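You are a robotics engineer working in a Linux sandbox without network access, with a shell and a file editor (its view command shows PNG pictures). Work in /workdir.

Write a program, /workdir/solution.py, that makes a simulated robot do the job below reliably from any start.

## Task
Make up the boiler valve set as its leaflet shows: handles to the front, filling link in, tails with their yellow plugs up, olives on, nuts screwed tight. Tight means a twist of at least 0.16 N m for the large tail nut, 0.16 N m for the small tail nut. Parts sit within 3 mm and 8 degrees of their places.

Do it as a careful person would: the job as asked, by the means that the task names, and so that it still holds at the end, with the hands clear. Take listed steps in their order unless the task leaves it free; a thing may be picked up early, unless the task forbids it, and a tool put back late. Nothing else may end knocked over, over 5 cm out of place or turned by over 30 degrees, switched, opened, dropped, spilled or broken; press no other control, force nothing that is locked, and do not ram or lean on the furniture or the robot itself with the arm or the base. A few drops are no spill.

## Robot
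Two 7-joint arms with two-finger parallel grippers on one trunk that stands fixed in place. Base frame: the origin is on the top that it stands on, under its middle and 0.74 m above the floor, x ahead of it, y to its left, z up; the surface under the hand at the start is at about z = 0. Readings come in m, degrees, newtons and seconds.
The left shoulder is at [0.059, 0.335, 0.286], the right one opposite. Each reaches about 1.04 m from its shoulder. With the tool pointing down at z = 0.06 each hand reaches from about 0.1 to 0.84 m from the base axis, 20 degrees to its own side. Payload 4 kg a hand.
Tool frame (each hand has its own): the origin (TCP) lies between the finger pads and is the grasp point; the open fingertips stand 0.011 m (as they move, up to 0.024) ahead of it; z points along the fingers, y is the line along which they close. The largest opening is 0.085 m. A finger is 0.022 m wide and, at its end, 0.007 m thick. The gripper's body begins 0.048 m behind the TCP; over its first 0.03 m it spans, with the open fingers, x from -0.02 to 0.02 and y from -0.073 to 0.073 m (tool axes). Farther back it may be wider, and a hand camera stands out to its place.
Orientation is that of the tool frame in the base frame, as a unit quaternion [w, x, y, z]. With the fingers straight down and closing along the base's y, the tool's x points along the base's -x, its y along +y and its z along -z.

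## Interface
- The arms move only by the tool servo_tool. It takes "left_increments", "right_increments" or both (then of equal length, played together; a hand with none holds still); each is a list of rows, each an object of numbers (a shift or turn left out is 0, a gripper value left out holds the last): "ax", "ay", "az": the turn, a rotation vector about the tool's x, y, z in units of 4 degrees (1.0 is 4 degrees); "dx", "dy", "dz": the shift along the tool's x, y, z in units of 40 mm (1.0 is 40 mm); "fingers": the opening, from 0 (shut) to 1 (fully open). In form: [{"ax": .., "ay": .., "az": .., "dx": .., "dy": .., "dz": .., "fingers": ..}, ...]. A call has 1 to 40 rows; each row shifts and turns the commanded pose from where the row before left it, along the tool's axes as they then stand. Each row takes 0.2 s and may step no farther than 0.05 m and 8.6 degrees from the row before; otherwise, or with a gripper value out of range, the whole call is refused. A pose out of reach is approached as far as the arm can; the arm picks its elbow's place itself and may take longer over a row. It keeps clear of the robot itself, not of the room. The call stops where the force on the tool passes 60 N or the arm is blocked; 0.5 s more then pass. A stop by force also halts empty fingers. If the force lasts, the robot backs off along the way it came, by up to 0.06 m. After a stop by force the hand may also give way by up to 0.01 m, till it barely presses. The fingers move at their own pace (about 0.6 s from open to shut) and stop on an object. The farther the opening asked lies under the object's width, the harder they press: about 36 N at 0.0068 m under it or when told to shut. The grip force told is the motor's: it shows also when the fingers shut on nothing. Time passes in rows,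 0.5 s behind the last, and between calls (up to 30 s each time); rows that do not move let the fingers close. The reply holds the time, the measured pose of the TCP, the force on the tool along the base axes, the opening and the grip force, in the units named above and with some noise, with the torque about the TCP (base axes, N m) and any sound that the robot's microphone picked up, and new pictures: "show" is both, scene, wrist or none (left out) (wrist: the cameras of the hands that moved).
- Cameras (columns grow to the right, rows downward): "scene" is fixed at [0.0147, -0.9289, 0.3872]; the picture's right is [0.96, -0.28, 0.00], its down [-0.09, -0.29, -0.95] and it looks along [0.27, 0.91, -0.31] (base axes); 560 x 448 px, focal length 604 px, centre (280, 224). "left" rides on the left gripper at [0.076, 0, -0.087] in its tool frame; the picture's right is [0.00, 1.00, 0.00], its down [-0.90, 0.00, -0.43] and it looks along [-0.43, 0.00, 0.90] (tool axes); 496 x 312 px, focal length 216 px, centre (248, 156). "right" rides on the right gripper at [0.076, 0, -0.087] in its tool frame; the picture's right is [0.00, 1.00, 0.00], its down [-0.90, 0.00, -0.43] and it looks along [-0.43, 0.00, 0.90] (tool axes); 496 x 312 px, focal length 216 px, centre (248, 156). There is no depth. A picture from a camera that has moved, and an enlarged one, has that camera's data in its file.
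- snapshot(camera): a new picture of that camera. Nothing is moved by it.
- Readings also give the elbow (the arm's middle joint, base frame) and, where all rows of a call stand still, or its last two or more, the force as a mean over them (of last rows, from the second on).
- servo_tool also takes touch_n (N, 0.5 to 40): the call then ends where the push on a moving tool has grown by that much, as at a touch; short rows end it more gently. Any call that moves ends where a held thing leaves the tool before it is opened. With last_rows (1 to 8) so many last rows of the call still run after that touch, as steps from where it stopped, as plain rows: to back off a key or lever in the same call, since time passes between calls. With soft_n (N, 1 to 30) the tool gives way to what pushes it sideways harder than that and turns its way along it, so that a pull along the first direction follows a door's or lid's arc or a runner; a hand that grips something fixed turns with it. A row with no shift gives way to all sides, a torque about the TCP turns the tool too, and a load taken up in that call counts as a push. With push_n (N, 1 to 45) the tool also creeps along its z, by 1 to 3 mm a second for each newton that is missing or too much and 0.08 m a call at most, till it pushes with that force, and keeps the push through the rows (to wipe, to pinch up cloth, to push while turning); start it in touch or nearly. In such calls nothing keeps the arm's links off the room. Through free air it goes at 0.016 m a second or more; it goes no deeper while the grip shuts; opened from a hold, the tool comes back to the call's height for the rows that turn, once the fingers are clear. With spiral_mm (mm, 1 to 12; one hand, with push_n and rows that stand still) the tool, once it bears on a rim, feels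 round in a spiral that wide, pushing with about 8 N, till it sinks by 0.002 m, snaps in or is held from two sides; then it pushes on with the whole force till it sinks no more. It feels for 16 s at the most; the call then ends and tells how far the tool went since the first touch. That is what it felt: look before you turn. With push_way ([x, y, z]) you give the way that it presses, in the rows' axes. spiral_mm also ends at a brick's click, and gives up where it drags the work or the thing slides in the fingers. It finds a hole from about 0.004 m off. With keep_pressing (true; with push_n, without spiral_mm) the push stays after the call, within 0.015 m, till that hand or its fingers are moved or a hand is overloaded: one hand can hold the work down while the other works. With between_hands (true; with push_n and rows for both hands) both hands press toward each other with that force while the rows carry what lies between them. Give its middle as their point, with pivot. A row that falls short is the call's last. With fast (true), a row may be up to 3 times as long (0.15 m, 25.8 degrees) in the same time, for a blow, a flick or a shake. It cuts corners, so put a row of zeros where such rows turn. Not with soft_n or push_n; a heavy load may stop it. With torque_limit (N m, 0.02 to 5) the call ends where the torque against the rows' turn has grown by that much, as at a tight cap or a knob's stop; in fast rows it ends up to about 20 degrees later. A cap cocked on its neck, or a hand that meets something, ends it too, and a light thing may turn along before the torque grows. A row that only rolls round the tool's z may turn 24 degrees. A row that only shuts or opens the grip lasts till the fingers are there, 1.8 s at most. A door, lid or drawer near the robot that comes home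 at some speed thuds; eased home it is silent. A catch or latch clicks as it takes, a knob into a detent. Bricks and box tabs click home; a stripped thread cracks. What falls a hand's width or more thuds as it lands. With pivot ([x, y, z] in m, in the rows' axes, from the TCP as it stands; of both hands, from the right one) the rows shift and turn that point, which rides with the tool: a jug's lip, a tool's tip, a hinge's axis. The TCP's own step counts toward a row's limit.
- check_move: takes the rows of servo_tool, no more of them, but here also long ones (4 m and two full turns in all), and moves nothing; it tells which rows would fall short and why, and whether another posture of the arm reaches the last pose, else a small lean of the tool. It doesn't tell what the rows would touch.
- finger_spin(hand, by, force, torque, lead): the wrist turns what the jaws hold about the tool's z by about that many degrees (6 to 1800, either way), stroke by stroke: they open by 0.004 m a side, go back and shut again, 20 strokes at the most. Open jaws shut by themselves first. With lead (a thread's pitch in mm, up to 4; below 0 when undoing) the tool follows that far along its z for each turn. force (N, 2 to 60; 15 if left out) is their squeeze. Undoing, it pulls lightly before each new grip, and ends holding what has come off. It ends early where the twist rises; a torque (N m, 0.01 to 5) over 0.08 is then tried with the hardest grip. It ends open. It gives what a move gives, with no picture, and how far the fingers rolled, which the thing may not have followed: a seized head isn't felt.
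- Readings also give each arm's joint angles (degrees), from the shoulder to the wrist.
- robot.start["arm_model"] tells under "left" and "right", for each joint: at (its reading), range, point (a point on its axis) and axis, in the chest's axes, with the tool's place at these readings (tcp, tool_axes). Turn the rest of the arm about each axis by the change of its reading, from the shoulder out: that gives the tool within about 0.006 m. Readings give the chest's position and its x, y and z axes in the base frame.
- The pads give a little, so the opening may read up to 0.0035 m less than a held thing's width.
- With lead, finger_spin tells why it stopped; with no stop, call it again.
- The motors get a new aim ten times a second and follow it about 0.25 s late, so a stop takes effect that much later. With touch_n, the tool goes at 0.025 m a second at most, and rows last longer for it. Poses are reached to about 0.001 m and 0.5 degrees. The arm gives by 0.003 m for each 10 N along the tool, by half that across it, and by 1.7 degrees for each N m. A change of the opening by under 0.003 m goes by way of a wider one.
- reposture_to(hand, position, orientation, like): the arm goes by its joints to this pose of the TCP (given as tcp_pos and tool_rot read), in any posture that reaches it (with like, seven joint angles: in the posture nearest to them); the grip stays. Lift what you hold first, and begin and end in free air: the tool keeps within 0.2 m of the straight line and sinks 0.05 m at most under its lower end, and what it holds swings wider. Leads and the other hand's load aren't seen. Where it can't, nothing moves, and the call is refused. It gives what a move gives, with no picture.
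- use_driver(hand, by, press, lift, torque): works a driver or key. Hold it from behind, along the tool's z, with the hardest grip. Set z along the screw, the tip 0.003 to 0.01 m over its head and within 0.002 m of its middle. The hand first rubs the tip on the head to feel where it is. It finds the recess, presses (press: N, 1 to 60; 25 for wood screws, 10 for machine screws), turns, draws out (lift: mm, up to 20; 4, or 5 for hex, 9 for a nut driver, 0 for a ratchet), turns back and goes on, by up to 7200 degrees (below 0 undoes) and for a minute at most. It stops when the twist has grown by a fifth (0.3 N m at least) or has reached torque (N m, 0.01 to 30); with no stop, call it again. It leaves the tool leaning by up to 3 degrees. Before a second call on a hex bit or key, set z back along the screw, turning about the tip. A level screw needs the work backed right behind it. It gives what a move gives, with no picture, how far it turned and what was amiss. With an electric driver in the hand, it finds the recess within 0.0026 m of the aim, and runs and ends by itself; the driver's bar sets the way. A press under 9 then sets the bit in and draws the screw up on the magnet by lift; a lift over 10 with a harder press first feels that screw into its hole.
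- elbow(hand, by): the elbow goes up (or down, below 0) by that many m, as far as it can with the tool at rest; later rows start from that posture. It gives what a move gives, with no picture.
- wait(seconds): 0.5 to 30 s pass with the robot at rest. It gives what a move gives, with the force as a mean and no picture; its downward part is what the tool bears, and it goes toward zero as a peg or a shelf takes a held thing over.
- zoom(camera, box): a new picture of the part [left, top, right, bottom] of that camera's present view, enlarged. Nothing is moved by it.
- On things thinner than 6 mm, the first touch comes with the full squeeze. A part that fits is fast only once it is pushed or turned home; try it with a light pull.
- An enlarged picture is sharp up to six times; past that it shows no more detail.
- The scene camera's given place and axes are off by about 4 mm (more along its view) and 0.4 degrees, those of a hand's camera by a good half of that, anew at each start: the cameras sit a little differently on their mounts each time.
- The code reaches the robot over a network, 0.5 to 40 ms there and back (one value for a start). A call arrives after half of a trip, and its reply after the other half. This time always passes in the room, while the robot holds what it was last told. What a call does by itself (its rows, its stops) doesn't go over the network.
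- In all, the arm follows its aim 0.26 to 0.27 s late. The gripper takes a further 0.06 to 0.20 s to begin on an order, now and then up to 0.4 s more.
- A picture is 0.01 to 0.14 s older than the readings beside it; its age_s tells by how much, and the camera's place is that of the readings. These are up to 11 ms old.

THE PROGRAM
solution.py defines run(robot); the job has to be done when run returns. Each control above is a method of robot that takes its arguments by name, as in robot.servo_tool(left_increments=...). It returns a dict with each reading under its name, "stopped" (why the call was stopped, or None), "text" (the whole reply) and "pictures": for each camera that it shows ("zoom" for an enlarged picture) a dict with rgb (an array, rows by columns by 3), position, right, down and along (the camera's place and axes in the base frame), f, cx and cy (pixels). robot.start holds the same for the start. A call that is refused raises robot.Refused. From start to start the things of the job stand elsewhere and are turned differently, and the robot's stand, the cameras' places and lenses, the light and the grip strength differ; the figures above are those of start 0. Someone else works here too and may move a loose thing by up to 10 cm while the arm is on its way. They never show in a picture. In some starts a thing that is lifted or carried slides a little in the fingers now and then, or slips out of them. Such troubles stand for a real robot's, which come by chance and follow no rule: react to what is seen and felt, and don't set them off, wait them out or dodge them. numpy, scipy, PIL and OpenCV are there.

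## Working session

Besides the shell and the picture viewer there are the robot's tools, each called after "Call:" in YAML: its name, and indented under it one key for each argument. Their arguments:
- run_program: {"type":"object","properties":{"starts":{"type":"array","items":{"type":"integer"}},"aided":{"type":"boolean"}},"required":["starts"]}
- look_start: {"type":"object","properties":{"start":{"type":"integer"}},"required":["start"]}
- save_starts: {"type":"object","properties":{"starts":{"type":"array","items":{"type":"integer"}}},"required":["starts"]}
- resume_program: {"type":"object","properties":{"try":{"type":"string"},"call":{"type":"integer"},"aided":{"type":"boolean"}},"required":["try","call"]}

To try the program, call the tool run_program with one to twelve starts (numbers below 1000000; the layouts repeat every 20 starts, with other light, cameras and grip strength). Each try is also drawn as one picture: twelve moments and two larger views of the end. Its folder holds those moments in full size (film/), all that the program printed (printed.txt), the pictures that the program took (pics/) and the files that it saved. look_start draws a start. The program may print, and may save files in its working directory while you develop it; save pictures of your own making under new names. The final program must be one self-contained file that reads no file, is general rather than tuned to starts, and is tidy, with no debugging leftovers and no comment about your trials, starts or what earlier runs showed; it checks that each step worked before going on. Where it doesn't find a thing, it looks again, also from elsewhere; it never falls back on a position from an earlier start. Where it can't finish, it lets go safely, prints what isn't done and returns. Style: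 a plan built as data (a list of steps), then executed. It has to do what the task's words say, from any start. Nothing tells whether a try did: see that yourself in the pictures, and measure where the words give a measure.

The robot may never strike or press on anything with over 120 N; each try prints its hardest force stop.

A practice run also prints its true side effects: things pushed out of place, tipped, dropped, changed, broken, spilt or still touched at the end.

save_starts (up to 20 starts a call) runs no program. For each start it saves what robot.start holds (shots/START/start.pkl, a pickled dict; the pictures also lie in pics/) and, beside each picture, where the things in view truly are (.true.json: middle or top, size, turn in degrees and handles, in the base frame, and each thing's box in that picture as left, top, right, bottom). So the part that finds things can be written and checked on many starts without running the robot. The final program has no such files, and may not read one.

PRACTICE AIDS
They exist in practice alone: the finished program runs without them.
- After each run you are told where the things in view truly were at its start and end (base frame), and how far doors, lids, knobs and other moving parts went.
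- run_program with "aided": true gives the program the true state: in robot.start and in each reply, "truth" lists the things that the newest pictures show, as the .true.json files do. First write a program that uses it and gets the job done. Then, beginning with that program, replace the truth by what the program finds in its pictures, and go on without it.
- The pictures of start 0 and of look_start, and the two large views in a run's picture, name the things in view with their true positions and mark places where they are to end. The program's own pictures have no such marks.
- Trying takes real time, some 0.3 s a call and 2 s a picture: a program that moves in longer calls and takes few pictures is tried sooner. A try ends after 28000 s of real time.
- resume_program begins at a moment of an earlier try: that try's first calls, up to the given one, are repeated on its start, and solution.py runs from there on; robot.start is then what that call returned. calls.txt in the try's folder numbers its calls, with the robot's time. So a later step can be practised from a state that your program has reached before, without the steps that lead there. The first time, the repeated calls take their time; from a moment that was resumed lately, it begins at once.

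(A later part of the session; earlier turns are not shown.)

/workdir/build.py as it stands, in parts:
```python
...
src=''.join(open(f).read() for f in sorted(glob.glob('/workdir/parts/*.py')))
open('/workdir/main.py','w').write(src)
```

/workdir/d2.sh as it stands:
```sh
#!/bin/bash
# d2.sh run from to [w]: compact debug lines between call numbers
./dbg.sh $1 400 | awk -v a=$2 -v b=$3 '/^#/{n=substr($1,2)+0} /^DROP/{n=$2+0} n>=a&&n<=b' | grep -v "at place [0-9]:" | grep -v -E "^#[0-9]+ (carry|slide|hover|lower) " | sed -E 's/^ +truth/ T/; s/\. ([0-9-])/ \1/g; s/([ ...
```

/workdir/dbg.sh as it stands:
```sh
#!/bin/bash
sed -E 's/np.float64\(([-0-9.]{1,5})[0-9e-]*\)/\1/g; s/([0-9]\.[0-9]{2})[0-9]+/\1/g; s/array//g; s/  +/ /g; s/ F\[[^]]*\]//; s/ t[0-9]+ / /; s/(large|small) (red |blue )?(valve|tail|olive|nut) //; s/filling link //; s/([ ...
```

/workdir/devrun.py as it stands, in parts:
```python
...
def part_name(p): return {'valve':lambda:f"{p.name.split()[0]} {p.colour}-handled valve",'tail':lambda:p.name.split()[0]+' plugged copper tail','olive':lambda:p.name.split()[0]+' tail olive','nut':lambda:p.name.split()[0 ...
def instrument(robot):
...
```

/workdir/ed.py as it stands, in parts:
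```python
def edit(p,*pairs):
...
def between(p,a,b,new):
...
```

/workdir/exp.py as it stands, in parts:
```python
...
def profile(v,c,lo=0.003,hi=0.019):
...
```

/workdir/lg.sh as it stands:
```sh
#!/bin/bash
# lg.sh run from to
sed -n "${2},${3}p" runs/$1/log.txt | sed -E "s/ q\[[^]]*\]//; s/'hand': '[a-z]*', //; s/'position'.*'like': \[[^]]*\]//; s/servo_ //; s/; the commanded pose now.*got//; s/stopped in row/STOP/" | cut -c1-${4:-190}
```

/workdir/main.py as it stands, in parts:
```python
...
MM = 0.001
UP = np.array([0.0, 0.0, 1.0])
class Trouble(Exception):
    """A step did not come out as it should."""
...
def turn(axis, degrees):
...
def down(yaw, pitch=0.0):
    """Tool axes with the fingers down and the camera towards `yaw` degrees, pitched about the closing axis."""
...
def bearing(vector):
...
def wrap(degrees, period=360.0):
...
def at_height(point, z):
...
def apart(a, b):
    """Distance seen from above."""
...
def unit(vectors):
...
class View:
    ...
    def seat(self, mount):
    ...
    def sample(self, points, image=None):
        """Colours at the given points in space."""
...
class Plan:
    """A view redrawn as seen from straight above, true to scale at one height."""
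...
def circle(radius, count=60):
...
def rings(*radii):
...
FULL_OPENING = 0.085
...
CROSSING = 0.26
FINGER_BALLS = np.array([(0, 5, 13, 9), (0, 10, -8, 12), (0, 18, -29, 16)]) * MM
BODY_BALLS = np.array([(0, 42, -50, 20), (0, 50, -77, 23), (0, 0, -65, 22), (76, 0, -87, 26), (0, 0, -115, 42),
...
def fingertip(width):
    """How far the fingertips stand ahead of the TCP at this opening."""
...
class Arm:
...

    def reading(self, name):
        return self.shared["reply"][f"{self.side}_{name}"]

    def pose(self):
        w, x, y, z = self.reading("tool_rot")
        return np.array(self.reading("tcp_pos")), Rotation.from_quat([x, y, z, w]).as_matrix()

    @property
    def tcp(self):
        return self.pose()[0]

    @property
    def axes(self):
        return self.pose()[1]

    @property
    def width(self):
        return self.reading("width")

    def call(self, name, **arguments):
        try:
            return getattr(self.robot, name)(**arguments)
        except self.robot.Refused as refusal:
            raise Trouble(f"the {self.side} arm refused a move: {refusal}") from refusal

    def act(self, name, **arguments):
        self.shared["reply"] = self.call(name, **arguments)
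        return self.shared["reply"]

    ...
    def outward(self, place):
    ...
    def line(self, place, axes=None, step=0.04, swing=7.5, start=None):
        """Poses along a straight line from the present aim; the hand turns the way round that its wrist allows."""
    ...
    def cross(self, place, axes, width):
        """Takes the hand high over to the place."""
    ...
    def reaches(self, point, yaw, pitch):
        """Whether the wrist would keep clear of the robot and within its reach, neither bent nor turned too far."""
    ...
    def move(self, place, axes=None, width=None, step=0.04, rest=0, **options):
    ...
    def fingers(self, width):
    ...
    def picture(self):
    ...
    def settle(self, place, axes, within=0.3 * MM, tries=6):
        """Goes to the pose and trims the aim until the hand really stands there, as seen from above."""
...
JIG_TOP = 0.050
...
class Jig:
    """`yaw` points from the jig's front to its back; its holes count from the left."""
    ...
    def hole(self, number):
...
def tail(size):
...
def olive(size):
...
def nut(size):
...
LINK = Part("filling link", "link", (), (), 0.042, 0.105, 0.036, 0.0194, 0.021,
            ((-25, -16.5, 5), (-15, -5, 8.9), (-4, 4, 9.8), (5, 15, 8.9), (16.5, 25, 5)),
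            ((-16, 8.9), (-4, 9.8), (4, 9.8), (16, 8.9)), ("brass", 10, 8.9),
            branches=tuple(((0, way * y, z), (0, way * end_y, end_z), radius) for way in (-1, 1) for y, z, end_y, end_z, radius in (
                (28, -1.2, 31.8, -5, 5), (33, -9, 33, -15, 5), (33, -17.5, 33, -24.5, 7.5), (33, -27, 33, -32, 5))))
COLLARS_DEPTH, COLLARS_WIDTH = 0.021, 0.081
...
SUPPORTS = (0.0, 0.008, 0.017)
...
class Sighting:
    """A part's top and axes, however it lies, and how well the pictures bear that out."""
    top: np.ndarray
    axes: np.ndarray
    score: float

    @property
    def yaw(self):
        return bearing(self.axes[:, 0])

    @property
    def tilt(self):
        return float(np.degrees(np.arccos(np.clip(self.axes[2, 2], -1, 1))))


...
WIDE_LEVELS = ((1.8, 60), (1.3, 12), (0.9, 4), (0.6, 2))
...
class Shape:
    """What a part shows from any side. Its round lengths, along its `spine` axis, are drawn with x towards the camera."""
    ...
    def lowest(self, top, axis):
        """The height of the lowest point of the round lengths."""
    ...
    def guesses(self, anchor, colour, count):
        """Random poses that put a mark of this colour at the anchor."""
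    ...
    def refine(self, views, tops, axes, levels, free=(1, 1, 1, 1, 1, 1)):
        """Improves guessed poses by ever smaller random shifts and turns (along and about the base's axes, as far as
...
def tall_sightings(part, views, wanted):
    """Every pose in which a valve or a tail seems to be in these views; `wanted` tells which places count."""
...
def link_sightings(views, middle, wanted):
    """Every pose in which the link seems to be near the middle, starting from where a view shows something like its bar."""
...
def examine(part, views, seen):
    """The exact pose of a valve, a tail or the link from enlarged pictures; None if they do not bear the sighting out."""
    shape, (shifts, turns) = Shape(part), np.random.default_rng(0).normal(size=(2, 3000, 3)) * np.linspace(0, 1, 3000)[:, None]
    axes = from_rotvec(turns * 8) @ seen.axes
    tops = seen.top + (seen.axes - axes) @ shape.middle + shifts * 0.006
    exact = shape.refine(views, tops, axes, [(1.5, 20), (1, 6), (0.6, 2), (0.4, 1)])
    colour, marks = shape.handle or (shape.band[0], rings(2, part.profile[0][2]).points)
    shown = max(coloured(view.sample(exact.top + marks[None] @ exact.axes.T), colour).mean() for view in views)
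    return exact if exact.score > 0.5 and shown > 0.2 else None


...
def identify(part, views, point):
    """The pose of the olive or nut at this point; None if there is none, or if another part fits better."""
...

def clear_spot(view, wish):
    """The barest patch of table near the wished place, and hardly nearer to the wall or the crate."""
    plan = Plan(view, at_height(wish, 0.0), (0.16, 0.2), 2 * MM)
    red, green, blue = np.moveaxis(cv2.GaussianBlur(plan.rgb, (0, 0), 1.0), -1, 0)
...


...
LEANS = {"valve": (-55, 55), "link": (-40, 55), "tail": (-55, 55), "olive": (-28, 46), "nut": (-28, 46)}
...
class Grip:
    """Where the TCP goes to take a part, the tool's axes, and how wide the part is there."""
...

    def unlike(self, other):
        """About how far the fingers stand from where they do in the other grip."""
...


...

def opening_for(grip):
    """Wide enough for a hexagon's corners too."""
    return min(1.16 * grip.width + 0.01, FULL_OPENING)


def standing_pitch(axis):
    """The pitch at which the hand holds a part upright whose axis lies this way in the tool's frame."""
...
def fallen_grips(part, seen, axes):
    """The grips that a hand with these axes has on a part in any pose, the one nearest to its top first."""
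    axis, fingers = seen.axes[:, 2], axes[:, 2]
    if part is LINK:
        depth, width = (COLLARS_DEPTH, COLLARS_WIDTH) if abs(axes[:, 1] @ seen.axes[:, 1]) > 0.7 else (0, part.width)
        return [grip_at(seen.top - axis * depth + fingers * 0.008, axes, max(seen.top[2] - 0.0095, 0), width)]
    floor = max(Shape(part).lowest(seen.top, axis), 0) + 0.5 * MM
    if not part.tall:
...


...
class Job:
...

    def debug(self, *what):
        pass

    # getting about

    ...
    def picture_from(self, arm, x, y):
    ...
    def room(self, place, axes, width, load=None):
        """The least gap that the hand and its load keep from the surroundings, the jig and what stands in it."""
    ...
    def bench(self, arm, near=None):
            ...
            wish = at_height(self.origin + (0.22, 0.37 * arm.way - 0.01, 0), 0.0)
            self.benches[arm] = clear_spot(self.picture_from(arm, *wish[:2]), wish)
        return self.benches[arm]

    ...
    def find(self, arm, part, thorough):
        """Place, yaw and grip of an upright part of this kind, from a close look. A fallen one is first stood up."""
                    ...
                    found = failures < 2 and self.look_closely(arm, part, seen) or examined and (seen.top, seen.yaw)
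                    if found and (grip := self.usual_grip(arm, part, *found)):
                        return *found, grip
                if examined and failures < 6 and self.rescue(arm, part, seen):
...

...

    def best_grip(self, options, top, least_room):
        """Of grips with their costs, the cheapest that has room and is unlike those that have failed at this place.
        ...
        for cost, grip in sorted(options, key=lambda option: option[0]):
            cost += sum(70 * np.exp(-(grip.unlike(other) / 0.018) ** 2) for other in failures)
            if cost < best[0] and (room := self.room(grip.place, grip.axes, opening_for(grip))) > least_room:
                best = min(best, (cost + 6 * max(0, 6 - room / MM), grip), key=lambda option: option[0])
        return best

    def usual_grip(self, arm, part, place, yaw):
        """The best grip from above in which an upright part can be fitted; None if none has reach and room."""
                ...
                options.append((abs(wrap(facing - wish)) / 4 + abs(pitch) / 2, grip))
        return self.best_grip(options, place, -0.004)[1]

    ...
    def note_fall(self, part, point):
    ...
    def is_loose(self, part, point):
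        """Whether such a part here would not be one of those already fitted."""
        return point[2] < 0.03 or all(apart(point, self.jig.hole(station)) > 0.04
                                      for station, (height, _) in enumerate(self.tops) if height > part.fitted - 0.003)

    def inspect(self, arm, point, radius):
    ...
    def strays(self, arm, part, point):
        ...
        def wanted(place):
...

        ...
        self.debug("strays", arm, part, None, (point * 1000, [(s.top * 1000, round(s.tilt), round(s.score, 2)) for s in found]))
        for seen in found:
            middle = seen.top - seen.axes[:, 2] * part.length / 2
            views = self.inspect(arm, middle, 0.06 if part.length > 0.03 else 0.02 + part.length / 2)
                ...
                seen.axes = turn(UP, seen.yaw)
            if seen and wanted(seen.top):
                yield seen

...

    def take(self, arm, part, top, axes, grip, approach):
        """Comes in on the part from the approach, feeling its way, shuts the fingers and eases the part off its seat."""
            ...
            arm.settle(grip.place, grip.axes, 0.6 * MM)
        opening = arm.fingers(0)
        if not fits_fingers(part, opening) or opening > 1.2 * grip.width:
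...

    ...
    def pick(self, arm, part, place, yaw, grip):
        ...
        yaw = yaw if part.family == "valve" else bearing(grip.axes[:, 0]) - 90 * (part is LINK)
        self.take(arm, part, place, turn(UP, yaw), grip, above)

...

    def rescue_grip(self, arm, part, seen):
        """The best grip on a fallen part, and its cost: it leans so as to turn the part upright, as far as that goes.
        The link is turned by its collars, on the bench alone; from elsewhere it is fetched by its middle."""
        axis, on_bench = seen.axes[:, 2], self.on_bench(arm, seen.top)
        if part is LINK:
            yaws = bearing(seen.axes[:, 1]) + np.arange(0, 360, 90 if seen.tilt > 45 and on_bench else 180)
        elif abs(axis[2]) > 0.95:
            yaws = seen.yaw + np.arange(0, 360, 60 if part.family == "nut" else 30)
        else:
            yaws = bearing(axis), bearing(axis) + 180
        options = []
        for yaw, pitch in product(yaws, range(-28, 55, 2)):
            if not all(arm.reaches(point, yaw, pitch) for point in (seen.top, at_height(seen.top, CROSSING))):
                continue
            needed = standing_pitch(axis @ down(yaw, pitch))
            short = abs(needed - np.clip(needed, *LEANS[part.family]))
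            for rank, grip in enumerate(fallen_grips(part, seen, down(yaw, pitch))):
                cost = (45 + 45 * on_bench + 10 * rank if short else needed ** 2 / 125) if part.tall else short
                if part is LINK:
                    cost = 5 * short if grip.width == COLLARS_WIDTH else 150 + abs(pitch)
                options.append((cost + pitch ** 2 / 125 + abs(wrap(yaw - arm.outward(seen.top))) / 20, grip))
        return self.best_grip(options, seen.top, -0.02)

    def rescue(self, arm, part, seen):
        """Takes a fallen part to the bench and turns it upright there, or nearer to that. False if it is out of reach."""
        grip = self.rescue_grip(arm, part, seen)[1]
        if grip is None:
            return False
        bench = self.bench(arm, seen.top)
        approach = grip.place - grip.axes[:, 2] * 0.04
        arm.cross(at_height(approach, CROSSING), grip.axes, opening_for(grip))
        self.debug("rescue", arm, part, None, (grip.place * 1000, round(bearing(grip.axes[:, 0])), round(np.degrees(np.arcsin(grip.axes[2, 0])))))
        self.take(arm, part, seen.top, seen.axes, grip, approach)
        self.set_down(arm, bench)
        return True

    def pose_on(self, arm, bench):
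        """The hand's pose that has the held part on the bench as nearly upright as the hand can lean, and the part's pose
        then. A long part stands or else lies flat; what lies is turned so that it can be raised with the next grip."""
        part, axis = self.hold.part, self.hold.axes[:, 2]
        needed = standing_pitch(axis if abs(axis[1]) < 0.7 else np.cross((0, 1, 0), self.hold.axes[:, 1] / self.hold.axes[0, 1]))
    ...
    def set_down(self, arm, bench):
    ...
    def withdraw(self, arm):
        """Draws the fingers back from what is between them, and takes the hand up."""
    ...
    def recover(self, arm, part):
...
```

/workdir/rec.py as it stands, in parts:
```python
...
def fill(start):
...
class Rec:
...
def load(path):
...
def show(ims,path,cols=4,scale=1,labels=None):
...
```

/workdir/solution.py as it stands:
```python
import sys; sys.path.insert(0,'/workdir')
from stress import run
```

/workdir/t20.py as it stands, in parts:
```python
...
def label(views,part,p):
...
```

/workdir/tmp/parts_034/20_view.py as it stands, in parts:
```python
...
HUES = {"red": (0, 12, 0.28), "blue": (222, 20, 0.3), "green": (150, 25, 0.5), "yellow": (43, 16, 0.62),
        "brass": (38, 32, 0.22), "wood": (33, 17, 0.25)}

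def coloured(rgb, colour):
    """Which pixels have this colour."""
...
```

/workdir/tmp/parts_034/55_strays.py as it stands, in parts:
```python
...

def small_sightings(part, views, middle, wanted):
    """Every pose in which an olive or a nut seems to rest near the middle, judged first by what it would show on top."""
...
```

```bash
cd /workdir && cat > e1.py <<'E'
from ed import *
between('55_strays.py','def clear_spot(',None,'''class Ground:
    """A map of how far each place round a point is from the boards and other broad things, below 0 within them.
    The table is bare where any of the views shows it so."""

    def __init__(self, views, point, half):
        plans = [Plan(view, at_height(point, 0.0), half, half / 100) for view in views]
        self.points, self.step = plans[0].points, plans[0].step
        red, green, blue = np.moveaxis([cv2.GaussianBlur(plan.rgb, (0, 0), 1.0) for plan in plans], -1, 0)
        seen = np.array([plan.seen for plan in plans])
        covered = ~(seen & (green > red) & (green > 0.97 * blue)).any(0)
        disc = cv2.getStructuringElement(cv2.MORPH_ELLIPSE, (2 * int(0.016 / self.step) + 1,) * 2)
        covered = cv2.morphologyEx(covered.astype(np.uint8), cv2.MORPH_OPEN, disc).astype(bool) & seen.any(0)
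        covered[0, 0], covered[-1, -1] = True, False
        self.gaps = (distance_transform_edt(~covered) - distance_transform_edt(covered)) * self.step

    def gap(self, points):
        cells = np.round((points - self.points[0, 0])[..., :2] / self.step).astype(int)
        return self.gaps[tuple(np.moveaxis(np.clip(cells, 0, len(self.gaps) - 1), -1, 0))]

    def way_out(self, point):
        """The direction in which the table opens out from this point."""
        ring = circle(0.012, 36).points
        return unit(self.gap(point + ring) @ ring)

    def clear_spot(self, wish):
        """The barest patch near the wished place, hardly nearer to the wall and hardly to either side."""
        offsets = (self.points - wish)[..., :2]
        astray = np.maximum(offsets[..., 0] - 0.02, 0) + np.maximum(np.abs(offsets[..., 1]) - 0.015, 0)
        worth = np.minimum(self.gaps, 0.06) - 0.25 * np.linalg.norm(offsets, axis=-1) - 0.6 * astray
        return self.points.reshape(-1, 3)[worth.argmax()]
''')
edit('55_strays.py',('''    colour, marks = shape.handle or (shape.band[0], rings(2, part.profile[0][2]).points)
''','''    if part is LINK:
        return exact if exact.score > 0.43 else None
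    colour, marks = shape.handle or (shape.band[0], rings(2, part.profile[0][2]).points)
'''))
edit('50_parts.py',('''    axes: np.ndarray
    score: float
''','''    axes: np.ndarray
    score: float
    ground: object = None
'''))
edit('60_job.py',
('''self.benches[arm] = clear_spot(self.picture_from(arm, *wish[:2]), wish)''',
 '''self.benches[arm] = Ground([self.picture_from(arm, *wish[:2])], wish, 0.18).clear_spot(wish)'''),
('''        return point[2] < 0.03 or all(apart(point, self.jig.hole(station)) > 0.04
                                      for station, (height, _) in enumerate(self.tops) if height > part.fitted - 0.003)
''','''        return not 0.03 < point[2] < part.fitted + 0.008 or all(
            apart(point, self.jig.hole(station)) > 0.04 for station, (height, _) in enumerate(self.tops) if height > part.fitted - 0.003)

    def is_credible(self, part, seen):
        """Whether the sighting is of a loose part that rests on something, and not of a letter on the jig's label."""
        ahead, beside = np.abs((seen.top - self.jig.middle) @ turn(UP, self.jig.yaw))[:2]
        on_label = part.family == "olive" and seen.tilt > 45 and 0.045 < ahead < 0.075 and beside < 0.06
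        aloft = Shape(part).lowest(seen.top, seen.axes[:, 2]) > 0.04 and (ahead > 0.1 or beside > 0.19)
        return self.is_loose(part, seen.top) and not on_label and not aloft
'''),
('''        for seen in found:
            middle = seen.top''','''        for seen in (seen for seen in found if self.is_credible(part, seen)):
            middle = seen.top'''),
('''            if seen and wanted(seen.top):
                yield seen''','''            if seen and self.is_credible(part, seen):
                if Shape(part).lowest(seen.top, seen.axes[:, 2]) < 0.005:
                    seen.ground = Ground(views, middle, 0.1)
                yield seen'''),
('''    def unlike(self, other):''','''    @property
    def opening(self):
        """Wide enough for a hexagon's corners too."""
        return min(1.16 * self.width + 0.01, FULL_OPENING)

    def trespass(self, ground):
        """How far the open fingers would stand within a board's edge or the like."""
        corners = [(x, way * (self.opening / 2 + thickness), fingertip(self.opening) - back)
                   for x, way, (thickness, back) in product((-0.011, 0.011), (-1, 1), FINGER_OUTSIDE)]
        corners = self.place + corners @ self.axes.T
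        corners = corners[corners[:, 2] < SUPPORTS[-1] + MM]
        return max(0, MM - ground.gap(corners).min()) if ground and len(corners) else 0

    def unlike(self, other):'''),
('''def opening_for(grip):
    """Wide enough for a hexagon's corners too."""
    return min(1.16 * grip.width + 0.01, FULL_OPENING)


''',''),
('''    def best_grip(self, options, top, least_room):''','''    def best_grip(self, options, top, least_room, ground=None):'''),
('''for other in failures)
''','''for other in failures)
            cost += 20 * grip.trespass(ground) / MM if cost < best[0] else 0
'''),
('''self.room(grip.place, grip.axes, opening_for(grip))''','''self.room(grip.place, grip.axes, grip.opening)'''),
)
edit('30_arm.py',('FINGER_BALLS = ','FINGER_OUTSIDE = np.array([(7, 0), (14, 7), (15, 15), (15, 24)]) * MM\nFINGER_BALLS = '))
between('60_job.py','    def rescue_grip(','    def pose_on(','''    def rescue_grip(self, arm, part, seen):
        """The best grip on a fallen part, and its cost: it leans so as to turn the part upright, as far as that goes.
        The link is turned by its collars, on the bench alone; from elsewhere it is fetched by its middle."""
        axis, on_bench = seen.axes[:, 2], self.on_bench(arm, seen.top)
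        middle = seen.top - axis * Shape(part).length / 2
        hemmed_in = seen.ground and seen.ground.gap(middle) < 0.045
        shifts = np.outer((0, 0.0025, 0.005), seen.ground.way_out(middle)) if hemmed_in else [np.zeros(3)]
        if part is LINK:
            yaws = bearing(seen.axes[:, 1]) + np.arange(0, 360, 90 if seen.tilt > 45 and on_bench else 180)
        elif abs(axis[2]) > 0.95:
            yaws = seen.yaw + np.arange(0, 360, 15 if hemmed_in else 60 if part.family == "nut" else 30)
        else:
            yaws = bearing(axis), bearing(axis) + 180
        options = []
        for yaw, pitch in product(yaws, range(-28, 55, 2)):
            if not all(arm.reaches(point, yaw, pitch) for point in (seen.top, at_height(seen.top, CROSSING))):
                continue
            needed = standing_pitch(axis @ down(yaw, pitch))
            short = abs(needed - np.clip(needed, *LEANS[part.family]))
            for (rank, grip), shift in product(enumerate(fallen_grips(part, seen, down(yaw, pitch))), shifts):
                cost = (45 + 45 * on_bench + 10 * rank if short else needed ** 2 / 125) if part.tall else short
                if part is LINK:
                    cost = 5 * short if grip.width == COLLARS_WIDTH else 150 + abs(pitch)
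                elif part.family == "nut" and abs(axis[2]) > 0.95:
                    cost += abs(wrap(yaw - seen.yaw, 60))
                cost += pitch ** 2 / 125 + abs(wrap(yaw - arm.outward(seen.top))) / 20 + 3 * np.linalg.norm(shift) / MM
                options.append((cost, Grip(grip.place + shift, grip.axes, grip.width)))
        return self.best_grip(options, seen.top, -0.02, seen.ground)

    def rescue(self, arm, part, seen):
        """Takes a fallen part to the bench and turns it upright there, or nearer to that; or first rakes it clear of an
        edge that is in the fingers' way. False if it is out of reach."""
        grip = self.rescue_grip(arm, part, seen)[1]
        if grip is None:
            return False
        bench = self.bench(arm, seen.top)
        approach = grip.place - grip.axes[:, 2] * 0.04
        arm.cross(at_height(approach, CROSSING), grip.axes, grip.opening)
        self.debug("rescue", arm, part, None, (grip.place * 1000, round(bearing(grip.axes[:, 0])), round(np.degrees(np.arcsin(grip.axes[2, 0]))), grip.trespass(seen.ground) * 1000))
        if self.come_in(arm, part, seen.top, grip, approach):
            self.take(arm, part, seen.top, seen.axes, grip)
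            self.set_down(arm, bench)
        elif seen.ground and grip.trespass(seen.ground) and np.linalg.norm(arm.tcp - grip.place) < 0.025:
            self.rake(arm, part, seen.ground.way_out(grip.place + grip.axes[:, 2] * 0.02))
        else:
            raise Trouble(f"something is in the way of the {part.name}")
        return True

    def rake(self, arm, part, way):
        """Draws the open fingers, which are astride the part, lightly over the edge that they rest on and away from it."""
        arm.move(arm.aim[0] + way * 0.028, step=0.002, push_n=2, push_way=(-UP @ arm.axes).tolist())
        arm.aim = arm.pose()
        self.debug("raked", arm, part, None, arm.tcp * 1000)
        self.note_fall(part, arm.tcp)
        self.withdraw(arm)

''')
between('60_job.py','    def take(self','        opening = arm.fingers(0)','''    def come_in(self, arm, part, top, grip, approach):
        """Goes to the grip from the approach, feeling its way. False if something stops the hand short of it."""
        self.failed.append((top, grip))
        blocked = arm.move(approach, step=0.01, touch_n=6) if np.linalg.norm(arm.aim[0] - approach) > MM else False
        if not (blocked or arm.move(grip.place + UP * MM, step=0.005, touch_n=6)):
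            arm.settle(grip.place, grip.axes, 0.6 * MM)
        elif np.linalg.norm(arm.tcp - grip.place) < min(0.006, part.cover / 2):
            arm.move(arm.aim[0] + UP * MM)
        else:
            return False
        return True

    def take(self, arm, part, top, axes, grip):
        """Shuts the fingers on the part and eases it off its seat."""
''')
edit('60_job.py',('''        self.take(arm, part, place, turn(UP, yaw), grip, above)''','''        if not self.come_in(arm, part, place, grip, above):
            raise Trouble(f"something is in the way of the {part.name}")
        self.take(arm, part, place, turn(UP, yaw), grip)'''))
E
python3 e1.py && python3 build.py && grep -n "opening_for\|clear_spot" main.py t*.py | head; cat > t29.py <<'E'
from exp import *
import glob,re,types,main
def views(run,a,b): return [load(f) for f in sorted(glob.glob(f'runs/{run}/v/*.pkl')) if a<int(f[-9:-5])<=b]
start=pickle.load(open('shots/0/start.pkl','rb'))
class R: pass
r=R(); r.start=start
ims=[];names=[]
for run,n,part,top,org,side in (('034_start83',428,tail('small'),None,(335,-70),'right'),('034_start82',918,nut('small'),(441,-290,9),(285,30),'right'),('034_start81',225,LINK,None,(335,-70),'left'),('034_start86',861,nut('large'),(556,-587,16),(335,-120),'right'),('034_start79',474,tail('large'),None,(285,-20),'right'),('034_start77',702,tail('large'),None,(285,-20),'right')):
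    job=Job(r); job.origin=np.r_[org,0]/1000; job.jig=Jig(job.origin,0.0); arm=getattr(job,side)
    vs=views(run,n-16,n)[-3:]
    if top is None:
        L=open(f'runs/{run}/dbg.txt').read(); last=max(int(m) for m in re.findall(r'#(\d+) t\d+ .*? strays',L) if int(m)<n); wide=views(run,0,last)[-3:]
        c=min((t for t in vs[0].truth if t['name']==__import__('devrun').part_name(part)),key=lambda t:t['centre'][2])['centre']
        f=link_sightings(wide,np.array(c),lambda p:True) if part is LINK else tall_sightings(part,wide,lambda p:apart(p,c)<0.06)
        seen=examine(part,vs,f[0])
    else: seen=identify(part,vs,np.array(top)/1000)
    mid=seen.top-seen.axes[:,2]*Shape(part).length/2; seen.ground=g=Ground(vs,mid,0.1)
    cost,grip=job.rescue_grip(arm,part,seen)
    im=np.ascontiguousarray(Plan(vs[1],at_height(mid,0),0.1,0.0005).rgb.astype(np.uint8))
    m=cv2.resize((g.gaps<0).astype(np.uint8),im.shape[1::-1]); cv2.drawContours(im,cv2.findContours(m,cv2.RETR_LIST,cv2.CHAIN_APPROX_NONE)[0],-1,(255,0,255),1)
    px=lambda p:(int(200+(p[1]-mid[1])/0.0005),int(200+(p[0]-mid[0])/0.0005))
    if grip:
        for x,way,(t,b) in product((-0.011,0.011),(-1,1),FINGER_OUTSIDE):
            p=grip.place+grip.axes@(x,way*(grip.opening/2+t),fingertip(grip.opening)-b); cv2.circle(im,px(p),2,(255,0,0) if p[2]<0.018 else (0,0,255),-1)
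    cv2.line(im,px(mid),px(mid+g.way_out(mid)*0.03),(0,255,255),1)
    ims.append(im[::-1,::-1].copy()); names.append(run[-2:]); print(run,round(cost),grip and (round(bearing(grip.axes[:,0])),round(np.degrees(np.arcsin(grip.axes[2,0]))),round(grip.trespass(g)*1000,1)),round(g.gap(mid)*1000))
show(ims,'tmp/a.png',3,0.9,names)
E
grep -n "class Jig" -A12 parts/40_jig.py; OMP_NUM_THREADS=1 python3 t29.py
```

```text
main.py:1013:    def clear_spot(self, wish):
main.py:1210:            self.benches[arm] = Ground([self.picture_from(arm, *wish[:2])], wish, 0.18).clear_spot(wish)
t26.py:23:            path.append((round(cost),round(np.degrees(np.arcsin(g.axes[2,0]))),round(job.room(g.place,g.axes,opening_for(g))*1000),'>',round(bearing(ax[:,0])),round(np.degrees(np.arcsin(ax[2,0]))),round(job.room(place,ax,p.width+0.02)*1000),round(rest.tilt)))
t28.py:16:        wish=org+(0.22,0.37*way-0.01,0); s=clear_spot(v,wish)
11:class Jig:
12-    """`yaw` points from the jig's front to its back; its holes count from the left."""
13-    middle: np.ndarray
14-    yaw: float
15-
16-    def hole(self, number):
17-        return self.middle + heading(self.yaw + 90) * (1.5 - number) * HOLE_PITCH
18-
19-
20-def spot_jig(view, tops):
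21-    """The jig by the row of round tops that its four places show (height and outline of each), or None."""
22-    maps = []
23-    for height, outline in tops:
034_start83 369 (91, 54, np.float64(15.0)) -4
034_start82 229 (9, 18, 0) 5
034_start81 189 (-32, -20, 0) 22
034_start86 159 (24, -10, 0) 32
034_start79 45 (-3, 0, 0) 15
034_start77 63 (4, 4, 0) 23
```

View /workdir/tmp/a.png

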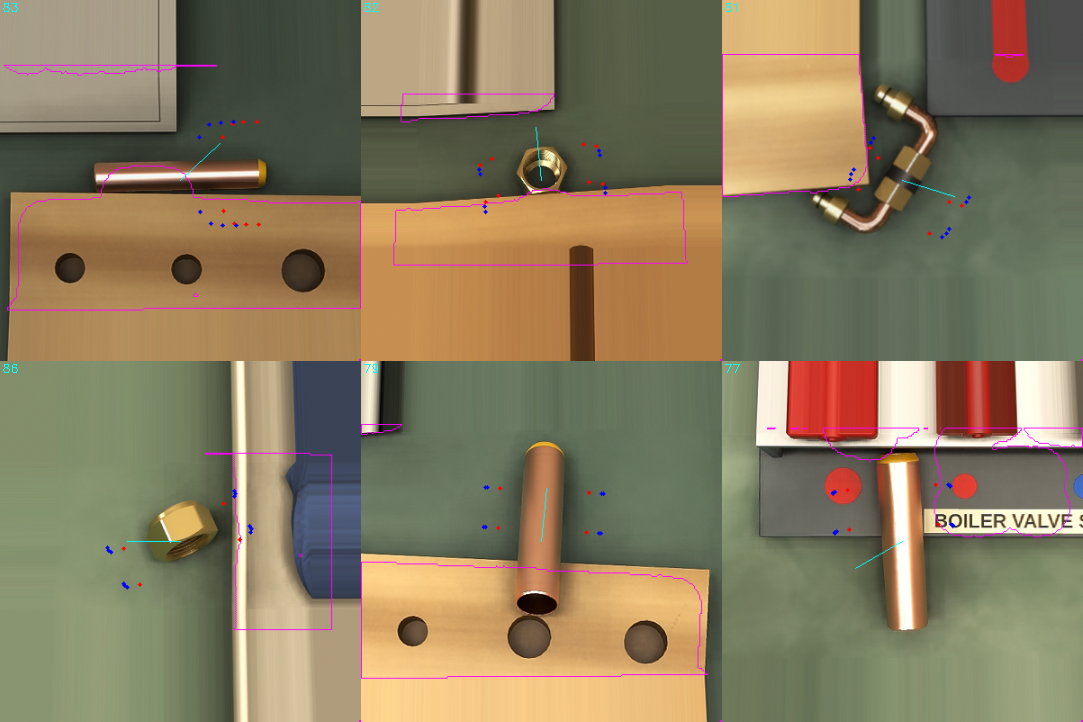

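```bash
cd /workdir && cat > e2.py <<'E'
from ed import *
edit('55_strays.py',
('''    The table is bare where any of the views shows it so."""

    def __init__(self, views, point, half):''','''    The table is bare where any of the views shows it so, and under the balls (middle and radius) of a loose part."""

    def __init__(self, views, point, half, balls=()):'''),
('''        disc = cv2''','''        for *middle, radius in balls:
            covered &= np.linalg.norm((self.points - middle)[..., :2], axis=-1) > radius
        disc = cv2'''),
('circle(0.012, 36)','circle(0.02, 36)'))
edit('60_job.py',
('''                if Shape(part).lowest(seen.top, seen.axes[:, 2]) < 0.005:
                    seen.ground = Ground(views, middle, 0.1)''','''                if Shape(part).lowest(seen.top, seen.axes[:, 2]) < 0.005:
                    spine = np.linspace(seen.top, seen.top - seen.axes[:, 2] * Shape(part).length, 12)
                    seen.ground = Ground(views, middle, 0.1, np.c_[spine, np.full(12, part.width / 2)])'''))
E
python3 e2.py && python3 build.py && sed -i 's/Ground(vs,mid,0.1)/Ground(vs,mid,0.1,np.c_[np.linspace(seen.top,seen.top-seen.axes[:,2]*Shape(part).length,12),np.full(12,part.width\/2)])/; s/round(g.gap(mid)\*1000))/round(g.gap(mid)*1000),g.way_out(mid))/' t29.py && OMP_NUM_THREADS=1 python3 t29.py; sed -i 's/opening_for(g)/g.opening/' t26.py; OMP_NUM_THREADS=1 python3 t16.py | tail -5; cat rec.py; sed -n 425,431p runs/034_start83/calls.txt | cut -c1-150
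```

```text
034_start83 368 (91, 54, np.float64(14.0)) 7 [ 1.   -0.08  0.  ]
034_start82 228 (9, 18, 0) 12 [1.   0.08 0.  ]
034_start81 189 (-32, -20, 0) 22 [-0.3  -0.95  0.  ]
034_start86 159 (24, -10, 0) 32 [-0.01  1.    0.  ]
034_start79 45 (-3, 0, 0) 26 [ 1.   -0.04  0.  ]
034_start77 63 (4, 4, 0) 23 [-0.49  0.87  0.  ]
  odd 18 large olive [ 271. -358.   32.] 30 -12
  odd 18 large olive [ 271. -358.   32.] 30 -12
  odd 18 large olive [ 271. -358.   32.] 30 -12
18 room 8 large olive at place 1 pitch -12.0 10.0
19 room 15 large nut at place 1 pitch -24.0 0.0
"""dev: recording proxy + helpers"""
import pickle, os, numpy as np, main
from PIL import Image
VERB=[1]
def fill(start):
    import re
    n=int(re.search(r'start(\d+)',os.getcwd()).group(1))%20
    base=pickle.load(open(f'/workdir/shots/{n}/start.pkl','rb')); d=dict(start)
    d['pictures']={**base['pictures'],**(start.get('pictures') or {})}; d.setdefault('arm_model',base['arm_model']); return d
class Rec:
    def __init__(s,robot):
        s._r=robot; s.start=fill(robot.start); s.Refused=robot.Refused; s.n=0; s.truth=robot.start.get('truth'); s.log=open('log.txt','w')
    def __getattr__(s,name):
        def f(**kw):
            r=getattr(s._r,name)(**kw); s.n+=1
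            if r.get('truth'): s.truth=r['truth']
            h=kw.get('hand') or ('left' if 'left_increments' in kw else 'right' if 'right_increments' in kw else None)
            o={k:v for k,v in kw.items() if 'increments' not in k}
            if h and 'time_s' in r:
                rows=kw.get(h+'_increments',[])
                s.log.write(f"#{s.n} {r['time_s']} {name[:6]} {h[0]} n{len(rows)} {o if o else ''} p{np.round(np.array(r[h+'_tcp_pos'])*1000,1).tolist()} q{r[h+'_tool_rot']} F{r[h+'_force']} T{r[h+'_ft_torque']} w{r[h+'_width']*1000:.1f} g{r[h+'_gripper_force']} J{[round(a) for a in r[h+'_joint angles']]} {r['stopped'] or ''} {({k:v for k,v in r.items() if not k.startswith(('left','right','chest','stopped in')) and k not in ('stopped','text','time_s','pictures','truth','taken')} or '')}\n")
            else: s.log.write(f"#{s.n} {name} {o}\n")
            if any(w in (r.get('text') or '') for w in('reach','short','commanded')) and not r.get('stopped'): open('text.txt','a').write(f"#{s.n} {r['text']}\n")
            s.log.flush(); s.last=r
            return r
        return f
def keep(view,name):
    os.makedirs('v',exist_ok=True)
    d=dict(view.__dict__); d['rgb']=view.rgb.astype(np.uint8); pickle.dump(d,open(f'v/{name}.pkl','wb')); Image.fromarray(d['rgb']).save(f'v/{name}.png'); return view
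def load(path):
    v=main.View.__new__(main.View); v.__dict__.update(pickle.load(open(path,'rb'))); v.rgb=v.rgb.astype(np.float32); return v
def show(ims,path,cols=4,scale=1,labels=None):
    import cv2
    ims=[np.clip(i,0,255).astype(np.uint8) for i in ims]; ims=[np.dstack([i]*3) if i.ndim==2 else i for i in ims]
    if scale!=1: ims=[cv2.resize(i,None,fx=scale,fy=scale,interpolation=cv2.INTER_AREA if scale<1 else cv2.INTER_CUBIC) for i in ims]
    h=max(i.shape[0] for i in ims); w=max(i.shape[1] for i in ims); M=np.zeros((h*((len(ims)+cols-1)//cols),w*cols,3),np.uint8)
    for k,i in enumerate(ims):
        M[k//cols*h:k//cols*h+i.shape[0],k%cols*w:k%cols*w+i.shape[1]]=i
        if labels: cv2.putText(M,str(labels[k]),(k%cols*w+2,k//cols*h+11),0,0.4,(0,255,255),1)
    Image.fromarray(M).save(path)
425 537.6 s reposture_to
426 538.6 s servo_tool
427 539.3 s servo_tool
428 539.4 s zoom
429 541.0 s servo_tool
430 541.8 s servo_tool
431 545.4 s servo_tool
```

```bash
cd /workdir && cat > e3.py <<'E'
from ed import *
edit('60_job.py',
('''                    if found and (grip := self.usual_grip(arm, part, *found)):
                        return *found, grip''','''                    grip = found and self.usual_grip(arm, part, *found, seen.ground)
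                    if grip and not grip.trespass(seen.ground):
                        return *found, grip'''),
('def usual_grip(self, arm, part, place, yaw):','def usual_grip(self, arm, part, place, yaw, ground=None):'),
('self.best_grip(options, place, -0.004)[1]','self.best_grip(options, place, -0.004, ground)[1]'))
E
python3 e3.py && python3 build.py && cat > mk.py <<'E'
"""mk.py log|final: writes solution.py from main.py"""
import sys,re
s=open('/workdir/main.py').read()
if sys.argv[1]=='final':
    s=s.replace('''    def debug(self, *what):
        pass

''','')
    s=re.sub(r'\n *self\.debug\(.*','',s); assert 'debug' not in s
else:
    rec=open('/workdir/rec.py').read()
    s+='\n\nimport os, pickle, time\n'+rec[rec.index('class Rec'):rec.index('def keep')].replace('fill(robot.start)','robot.start')+'''
_run=run
def run(robot):
    np.set_printoptions(precision=2,suppress=True,linewidth=170)
    robot=Rec(robot); out=open('dbg.txt','w'); os.makedirs('v',exist_ok=True); t0=time.time()
    def wrapv(name):
        f=getattr(Arm,name)
        def g(self,*a,**k):
            v=f(self,*a,**k); d=dict(v.__dict__,truth=None,mount=self.mount); d['rgb']=v.rgb.astype(np.uint8)
            pickle.dump(d,open(f'v/{robot.n:04d}{self.side[0]}.pkl','wb')); return v
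        setattr(Arm,name,g)
    wrapv('picture'); wrapv('close_up')
    def debug(self,tag,arm,part,hold,extra=None):
        print(f'#{robot.n} t{arm.shared["reply"]["time_s"]:.0f} {part.name} {tag} w{arm.width*1000:.1f} F{arm.reading("force")} {"" if extra is None else extra}',file=out,flush=True)
    Job.debug=debug
    _run(robot); print('calls',robot.n,'real %.0f'%(time.time()-t0))
'''
open('/workdir/solution.py','w').write(s)
E
python3 mk.py log && python3 -c "import solution" && python3 -m pyflakes solution.py 2>/dev/null | head; OMP_NUM_THREADS=1 python3 t26.py | tail -8; cp -r parts tmp/parts_035
```

```text
    (2, [-13.0, 269.0], 172, [(192, 30, 65, '>', 67, 30, 45, 85), (18, 46, 32, '>', 67, -39, 9, 0)])
    (2, [15.0, 273.0], -75, [(152, 0, 73, '>', -15, 0, 59, 85), (21, -28, 30, '>', -105, 55, 22, 2)])
olive {1: 8, 2: 8} 0.3s
    (1, [-123.0, -140.0], -69, [(35, 54, 34, '>', -159, -28, 25, 8)])
    (1, [-129.0, -101.0], 9, [(43, -4, 9, '>', 24, 46, 12, 40)])
nut {1: 7, 2: 9} 0.3s
    (1, [-138.0, -43.0], -68, [(29, -28, 24, '>', 22, 46, 14, 16)])
    (1, [-27.0, -327.0], 90, [(26, -28, 55, '>', 30, 46, 8, 16)])
```

```bash
cd /workdir && cat > resume1.py <<'E'
"""dev: resume an earlier try and recover one part"""
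from devrun import *
import re,glob
CASES={83:('034_start83',tail('small'),(335.6,-70),'right'),82:('034_start82',nut('small'),(285.6,30),'right'),81:('034_start81',LINK,(335.4,-70),'left')}
def run(robot):
    n=int(re.search(r'start(\d+)',os.getcwd()).group(1)); old,part,org,side=CASES[n]
    robot=instrument(robot); main.print=robot.P; job=main.Job(robot); arm=getattr(job,side)
    job.origin=np.r_[org,0]/1000; job.jig=Jig(at_height(job.origin,JIG_TOP),0.0); job.tops=[(0.1033,None)]*4
    arm.mount=load(sorted(glob.glob(f'/workdir/runs/{old}/v/*{side[0]}.pkl'))[-1]).mount
    def state(): return [(np.round(np.array(t['centre'])*1000).astype(int).tolist(),t['tilt']) for t in robot.truth or [] if t['name']==part_name(part)]
    arm.picture(); print(state()); c=min(state(),key=lambda s:s[0][2]); job.note_fall(part,np.array(c[0])/1000)
    for _ in range(3):
        try:
            job.pick(arm,part,*job.find(arm,part,True)); print('picked',robot.n); break
        except Trouble as t:
            print(robot.n,t,state()); job.recover(arm,part)
        if robot.n>200: break
E
printf "import sys; sys.path.insert(0,'/workdir')\nfrom resume1 import run\n" > solution.py; ls runs | tail -3
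```

```text
034_start85
034_start86
034_start87
```

Call:
resume_program:
  try: "034_start83"
  call: 408
  aided: true

```text
start 83: the program ran to its end; ended at 706 s after 115 calls; force stops 0; side effects: vs cold tail is still touched; picture: runs/035_start83/film.png
truly, at the start (base frame, m): large red-handled valve middle [0.334, 0.337, 0.049], turned -89.0 degrees; large plugged copper tail middle [0.454, -0.474, 0.051], turned -91.0 degrees; large tail olive middle [0.299, -0.472, 0.028], turned -91.0 degrees; small red-handled valve middle [0.336, 0.222, 0.049], turned -89.0 degrees; small plugged copper tail middle [0.457, -0.289, 0.051], turned -91.0 degrees; small tail olive middle [0.302, -0.287, 0.029], turned -91.0 degrees; small blue-handled valve middle [0.439, 0.223, 0.049], turned -89.0 degrees; small plugged copper tail middle [0.456, -0.351, 0.051], turned -91.0 degrees; small tail olive middle [0.301, -0.349, 0.029], turned -91.0 degrees; large blue-handled valve middle [0.436, 0.338, 0.049], turned -89.0 degrees; large plugged copper tail middle [0.455, -0.413, 0.051], turned -91.0 degrees; large tail olive middle [0.3, -0.41, 0.028], turned -91.0 degrees; filling link middle [0.255, 0.275, 0.029], turned -89.0 degrees; large tail nut middle [0.383, -0.474, 0.026], turned -95.0 degrees; small tail nut middle [0.377, -0.287, 0.026], turned -91.0 degrees; small tail nut middle [0.376, -0.349, 0.026], turned -91.0 degrees
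truly, at the end (base frame, m): large red-handled valve middle [0.33, 0.029, 0.06], turned -90.0 degrees; large plugged copper tail middle [0.335, 0.029, 0.135], turned -91.0 degrees; large tail olive middle [0.299, -0.472, 0.028], turned -91.0 degrees; small red-handled valve middle [0.33, -0.037, 0.06], turned -90.0 degrees; small plugged copper tail middle [0.335, -0.037, 0.135], turned -91.0 degrees; small tail olive middle [0.302, -0.287, 0.029], turned -91.0 degrees; small blue-handled valve middle [0.344, -0.103, 0.06], turned -90.0 degrees; small plugged copper tail middle [0.556, -0.452, 0.06], turned -17.0 degrees; small tail olive middle [0.301, -0.349, 0.029], turned -91.0 degrees; large blue-handled valve middle [0.343, -0.169, 0.06], turned -90.0 degrees; large plugged copper tail middle [0.335, -0.169, 0.135], turned -91.0 degrees; large tail olive middle [0.3, -0.411, 0.028], turned -91.0 degrees; filling link middle [0.369, -0.136, 0.092], turned -90.0 degrees; large tail nut middle [0.383, -0.474, 0.026], turned -95.0 degrees; small tail nut middle [0.377, -0.287, 0.026], turned -91.0 degrees; small tail nut middle [0.376, -0.349, 0.026], turned -91.0 degrees
[([335, -37, 135], 0), ([509, -347, 8], 90)]
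picked 115
```

```bash
cd /workdir && ./d2.sh 035_start83 0 200 170; echo; ./lg.sh 035_start83 34 42 200
```

```text
#16 strays [([379, -477, 26], 160, 0.71), ([508, -393, 6.36], 90, 0.68), ([562, -254, 63], 143, 0.46), ([457, -350, 13], 167, 0.44)]
#31 examined w85 
#46 examined w85 ([509, -393, 7 ], 90, 0.7)
#49 rescue w27 ([514, -380, 24], 91, 54, 13.36)
#52 raked w27 [ 542 -391 25]
#69 strays [([539, -387, 6 ], 90, 0.65), ([562, -252, 56], 130, 0.49), ([455, -284, 8.27], 147, 0.46), ([456, -349, 12], 172, 0.41)]
#84 examined w84 ([540, -387, 6.88], 90, 0.66)
#85 rescue w27 ([535, -373, 26], 110, 46, 0)
#92 gripped w14 err[-15 43 10] yaw-160 tilt90
#99 sag w14 (0.0, -1.0, 0.64) err[ 0 -0 0.6] yaw-17 tilt1
#101 set down w14 (-44, -176, [-0. , -1.31, 1.18])
#108 confirm w34 ([557, -450, 92], ([0.56, -0.45, 0.09], -64.59))
#112 gripped w14 err[ 0 -0 -0. ] yaw-17 tilt0

#34 559.2 r n2  p[478.6, -206.7, 290.2] F[0.1, 0.3, 0.6] T[0.02, 0.0, -0.03] w85.3 g0.1 J[4, 4, -20, 112, 18, 41, -35]  
#35 559.9 r n1  p[478.5, -206.7, 290.3] F[0.1, -0.1, 0.3] T[-0.03, 0.0, 0.02] w85.3 g0.0 J[4, 4, -20, 112, 18, 41, -35]  
#36 zoom {'camera': 'right', 'box': [270, 123, 380, 192]}
#37 560.8 r n1  p[478.5, -206.7, 290.2] F[0.1, 0.3, 0.5] T[0.01, -0.03, -0.01] w85.3 g0.1 J[4, 4, -20, 112, 18, 41, -35]  
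#38 563.7 repost r n0 {} p[328.1, -347.0, 290.0] F[-0.2, -0.6, -0.3] T[0.02, 0.01, 0.0] w85.3 g0.0 J[-11, -15, -4, 124, -3, 56, 8]  
#39 564.6 r n2  p[329.0, -347.2, 289.9] F[0.1, 0.2, 0.2] T[0.01, 0.02, 0.01] w85.3 g0.1 J[-11, -15, -3, 124, -4, 56, 9]  
#40 565.4 r n1  p[329.0, -347.2, 290.1] F[0.0, 0.7, -0.2] T[-0.02, 0.0, 0.02] w85.3 g0.1 J[-11, -15, -3, 124, -4, 56, 9]  
#41 zoom {'camera': 'right', 'box': [185, 0, 315, 81]}
#42 566.2 r n1  p[329.0, -347.2, 290.0] F[-0.6, 0.4, 0.6] T[-0.01, -0.02, -0.02] w85.3 g0.0 J[-11, -15, -3, 124, -4, 56, 9]  
```

```bash
cd /workdir && cat > t30.py <<'E'
from exp import *
import glob,re
from devrun import part_name
def views(run,a,b): return [load(f) for f in sorted(glob.glob(f'runs/{run}/v/*.pkl')) if a<int(f[-9:-5])<=b]
seen=set()
for f in sorted(glob.glob('runs/03[2345]_*/dbg.txt')):
    run=f.split('/')[1]; k=0
    for m in re.finditer(r'#(\d+) t\d+ (large|small) tail examined.*?array\(\[([^]]*)\]\), (\d+), ([\d.]+)',open(f).read()):
        n=int(m[1]); top=np.array(eval(m[3]))/1000; part=tail(m[2]); vs=views(run,n-16,n)[-3:]
        key=(run,tuple(np.round(top*50)))
        if key in seen: continue
        seen.add(key)
        t=[t for t in vs[0].truth if t['name']==part_name(part) and 35<np.linalg.norm(np.array(t['centre'])-top)*1000<58]
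        if t: ax=unit(top-np.array(t[0]['centre']))
        else:
            s=Shape(part); g=s.refine(vs,*s.guesses(top,'yellow',6000),WIDE_LEVELS); ax=g.axes[:,2]
        pts=top-ax*np.linspace(0.01,0.085,30)[:,None]; out=[]
        for v in vs:
            side=unit(np.cross(ax,v.eye-top)); P=np.vstack([pts+side*k*part.width for k in (-0.3,0,0.3)])[None]
            h,s_,val=np.moveaxis(cv2.cvtColor(np.clip(v.sample(P),0,255).astype(np.float32),cv2.COLOR_RGB2HSV),-1,0)
            ok=(s_>0.2)&(val>35); out.append((round(float(np.median(wrap(h[ok])))) if ok.any() else None,round(float((ok&(np.abs(wrap(h-15))<13)).mean()),2)))
        print(run[:3],run[-2:],n,'T' if t else 'F',m[4],m[5],out)
E
OMP_NUM_THREADS=1 timeout 500 python3 t30.py
```

```text
032 54 629 T 91 0.7 [(20, 0.67), (20, 0.97), (26, 0.58)]
032 59 623 T 108 0.67 [(22, 1.0), (22, 0.99), (22, 1.0)]
032 59 669 T 90 0.62 [(23, 0.74), (23, 0.67), (25, 0.73)]
032 59 708 T 91 0.67 [(23, 0.67), (24, 0.96), (22, 1.0)]
032 59 760 T 0 0.69 [(37, 0.0), (38, 0.0), (38, 0.0)]
033 64 1096 T 72 0.63 [(25, 0.98), (26, 0.97), (26, 1.0)]
033 64 1150 T 89 0.63 [(25, 0.59), (26, 0.67), (25, 0.37)]
033 67 796 T 95 0.52 [(24, 0.63), (23, 0.67), (22, 0.48)]
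033 69 1093 T 95 0.55 [(24, 0.47), (23, 0.54), (24, 0.59)]
033 69 1188 T 90 0.65 [(24, 0.87), (24, 0.67), (26, 0.61)]
033 69 1241 T 0 0.72 [(39, 0.0), (39, 0.0), (40, 0.0)]
033 70 713 T 105 0.72 [(23, 1.0), (23, 1.0), (23, 1.0)]
033 70 760 T 90 0.72 [(23, 1.0), (23, 0.67), (24, 0.71)]
033 72 383 T 44 0.78 [(23, 0.78), (24, 0.96), (24, 1.0)]
033 72 435 T 90 0.67 [(23, 0.61), (24, 0.84), (23, 0.81)]
033 72 531 T 90 0.66 [(24, 0.78), (24, 0.67), (25, 0.59)]
033 72 593 T 0 0.74 [(43, 0.0), (43, 0.0), (42, 0.0)]
033 73 1482 T 90 0.64 [(21, 0.83), (21, 1.0), (22, 0.54)]
033 75 986 T 90 0.61 [(25, 0.54), (22, 0.67), (25, 0.66)]
033 75 1040 T 0 0.7 [(36, 0.0), (37, 0.0), (37, 0.0)]
034 77 702 T 80 0.72 [(24, 0.47), (23, 0.66), (24, 0.67)]
034 77 870 T 90 0.65 [(23, 1.0), (23, 0.67), (22, 0.67)]
034 77 921 T 0 0.69 [(37, 0.0), (37, 0.0), (38, 0.0)]
034 77 1107 T 0 0.69 [(37, 0.0), (37, 0.0), (38, 0.0)]
034 79 474 T 108 0.7 [(24, 0.93), (24, 0.99), (24, 1.0)]
034 79 522 T 90 0.63 [(24, 1.0), (24, 0.67), (23, 0.67)]
034 83 428 T 90 0.67 [(22, 0.67), (22, 0.67), (22, 0.99)]
034 83 847 F 152 0.59 [(31, 0.01), (33, 0.0), (32, 0.01)]
034 85 1359 T 83 0.55 [(22, 0.82), (22, 0.67), (22, 0.67)]
034 85 1497 T 90 0.6 [(23, 0.67), (23, 0.67), (24, 0.63)]
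034 87 452 T 90 0.56 [(19, 0.67), (20, 0.67), (20, 0.97)]
034 87 549 T 103 0.67 [(20, 0.99), (21, 1.0), (20, 1.0)]
034 87 600 T 90 0.65 [(22, 0.86), (21, 1.0), (22, 1.0)]
034 87 646 T 90 0.62 [(21, 0.87), (21, 0.67), (20, 0.67)]
035 83 46 T 90 0.7 [(22, 0.67), (22, 0.67), (23, 0.69)]
035 83 84 T 90 0.66 [(22, 0.77), (23, 0.82), (22, 0.67)]
```

```bash
cd /workdir && cat > e4.py <<'E'
from ed import *
edit('20_view.py',('"wood": (33, 17, 0.25)}','"copper": (15, 13, 0.2), "wood": (33, 17, 0.25)}'))
between('55_strays.py','    if part is LINK:\n        return exact if','def small_sightings','''    marks = [] if part is LINK else [shape.handle or (shape.band[0], rings(2, part.profile[0][2]).points)]
    if part.family == "tail" and 30 < exact.tilt:
        marks.append(("copper", np.vstack([circle(0.35 * part.width, 8).points - UP * depth * MM for depth in range(10, 90, 5)])))
    shown = all(max(coloured(view.sample(exact.top + points[None] @ exact.axes.T), colour).mean() for view in views) > 0.2
                for colour, points in marks)
    return exact if shown and exact.score > (0.43 if part is LINK else 0.5) else None


''')
E
python3 e4.py && python3 build.py && OMP_NUM_THREADS=1 python3 t29.py && python3 mk.py log && python3 -c "import solution" && rm -rf tmp/parts_035 && cp -r parts tmp/parts_036
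```

```text
034_start83 368 (91, 54, np.float64(14.0)) 7 [ 1.   -0.08  0.  ]
034_start82 228 (9, 18, 0) 12 [1.   0.08 0.  ]
034_start81 189 (-32, -20, 0) 22 [-0.3  -0.95  0.  ]
034_start86 159 (24, -10, 0) 32 [-0.01  1.    0.  ]
034_start79 45 (-3, 0, 0) 26 [ 1.   -0.04  0.  ]
034_start77 63 (4, 4, 0) 23 [-0.49  0.87  0.  ]
```

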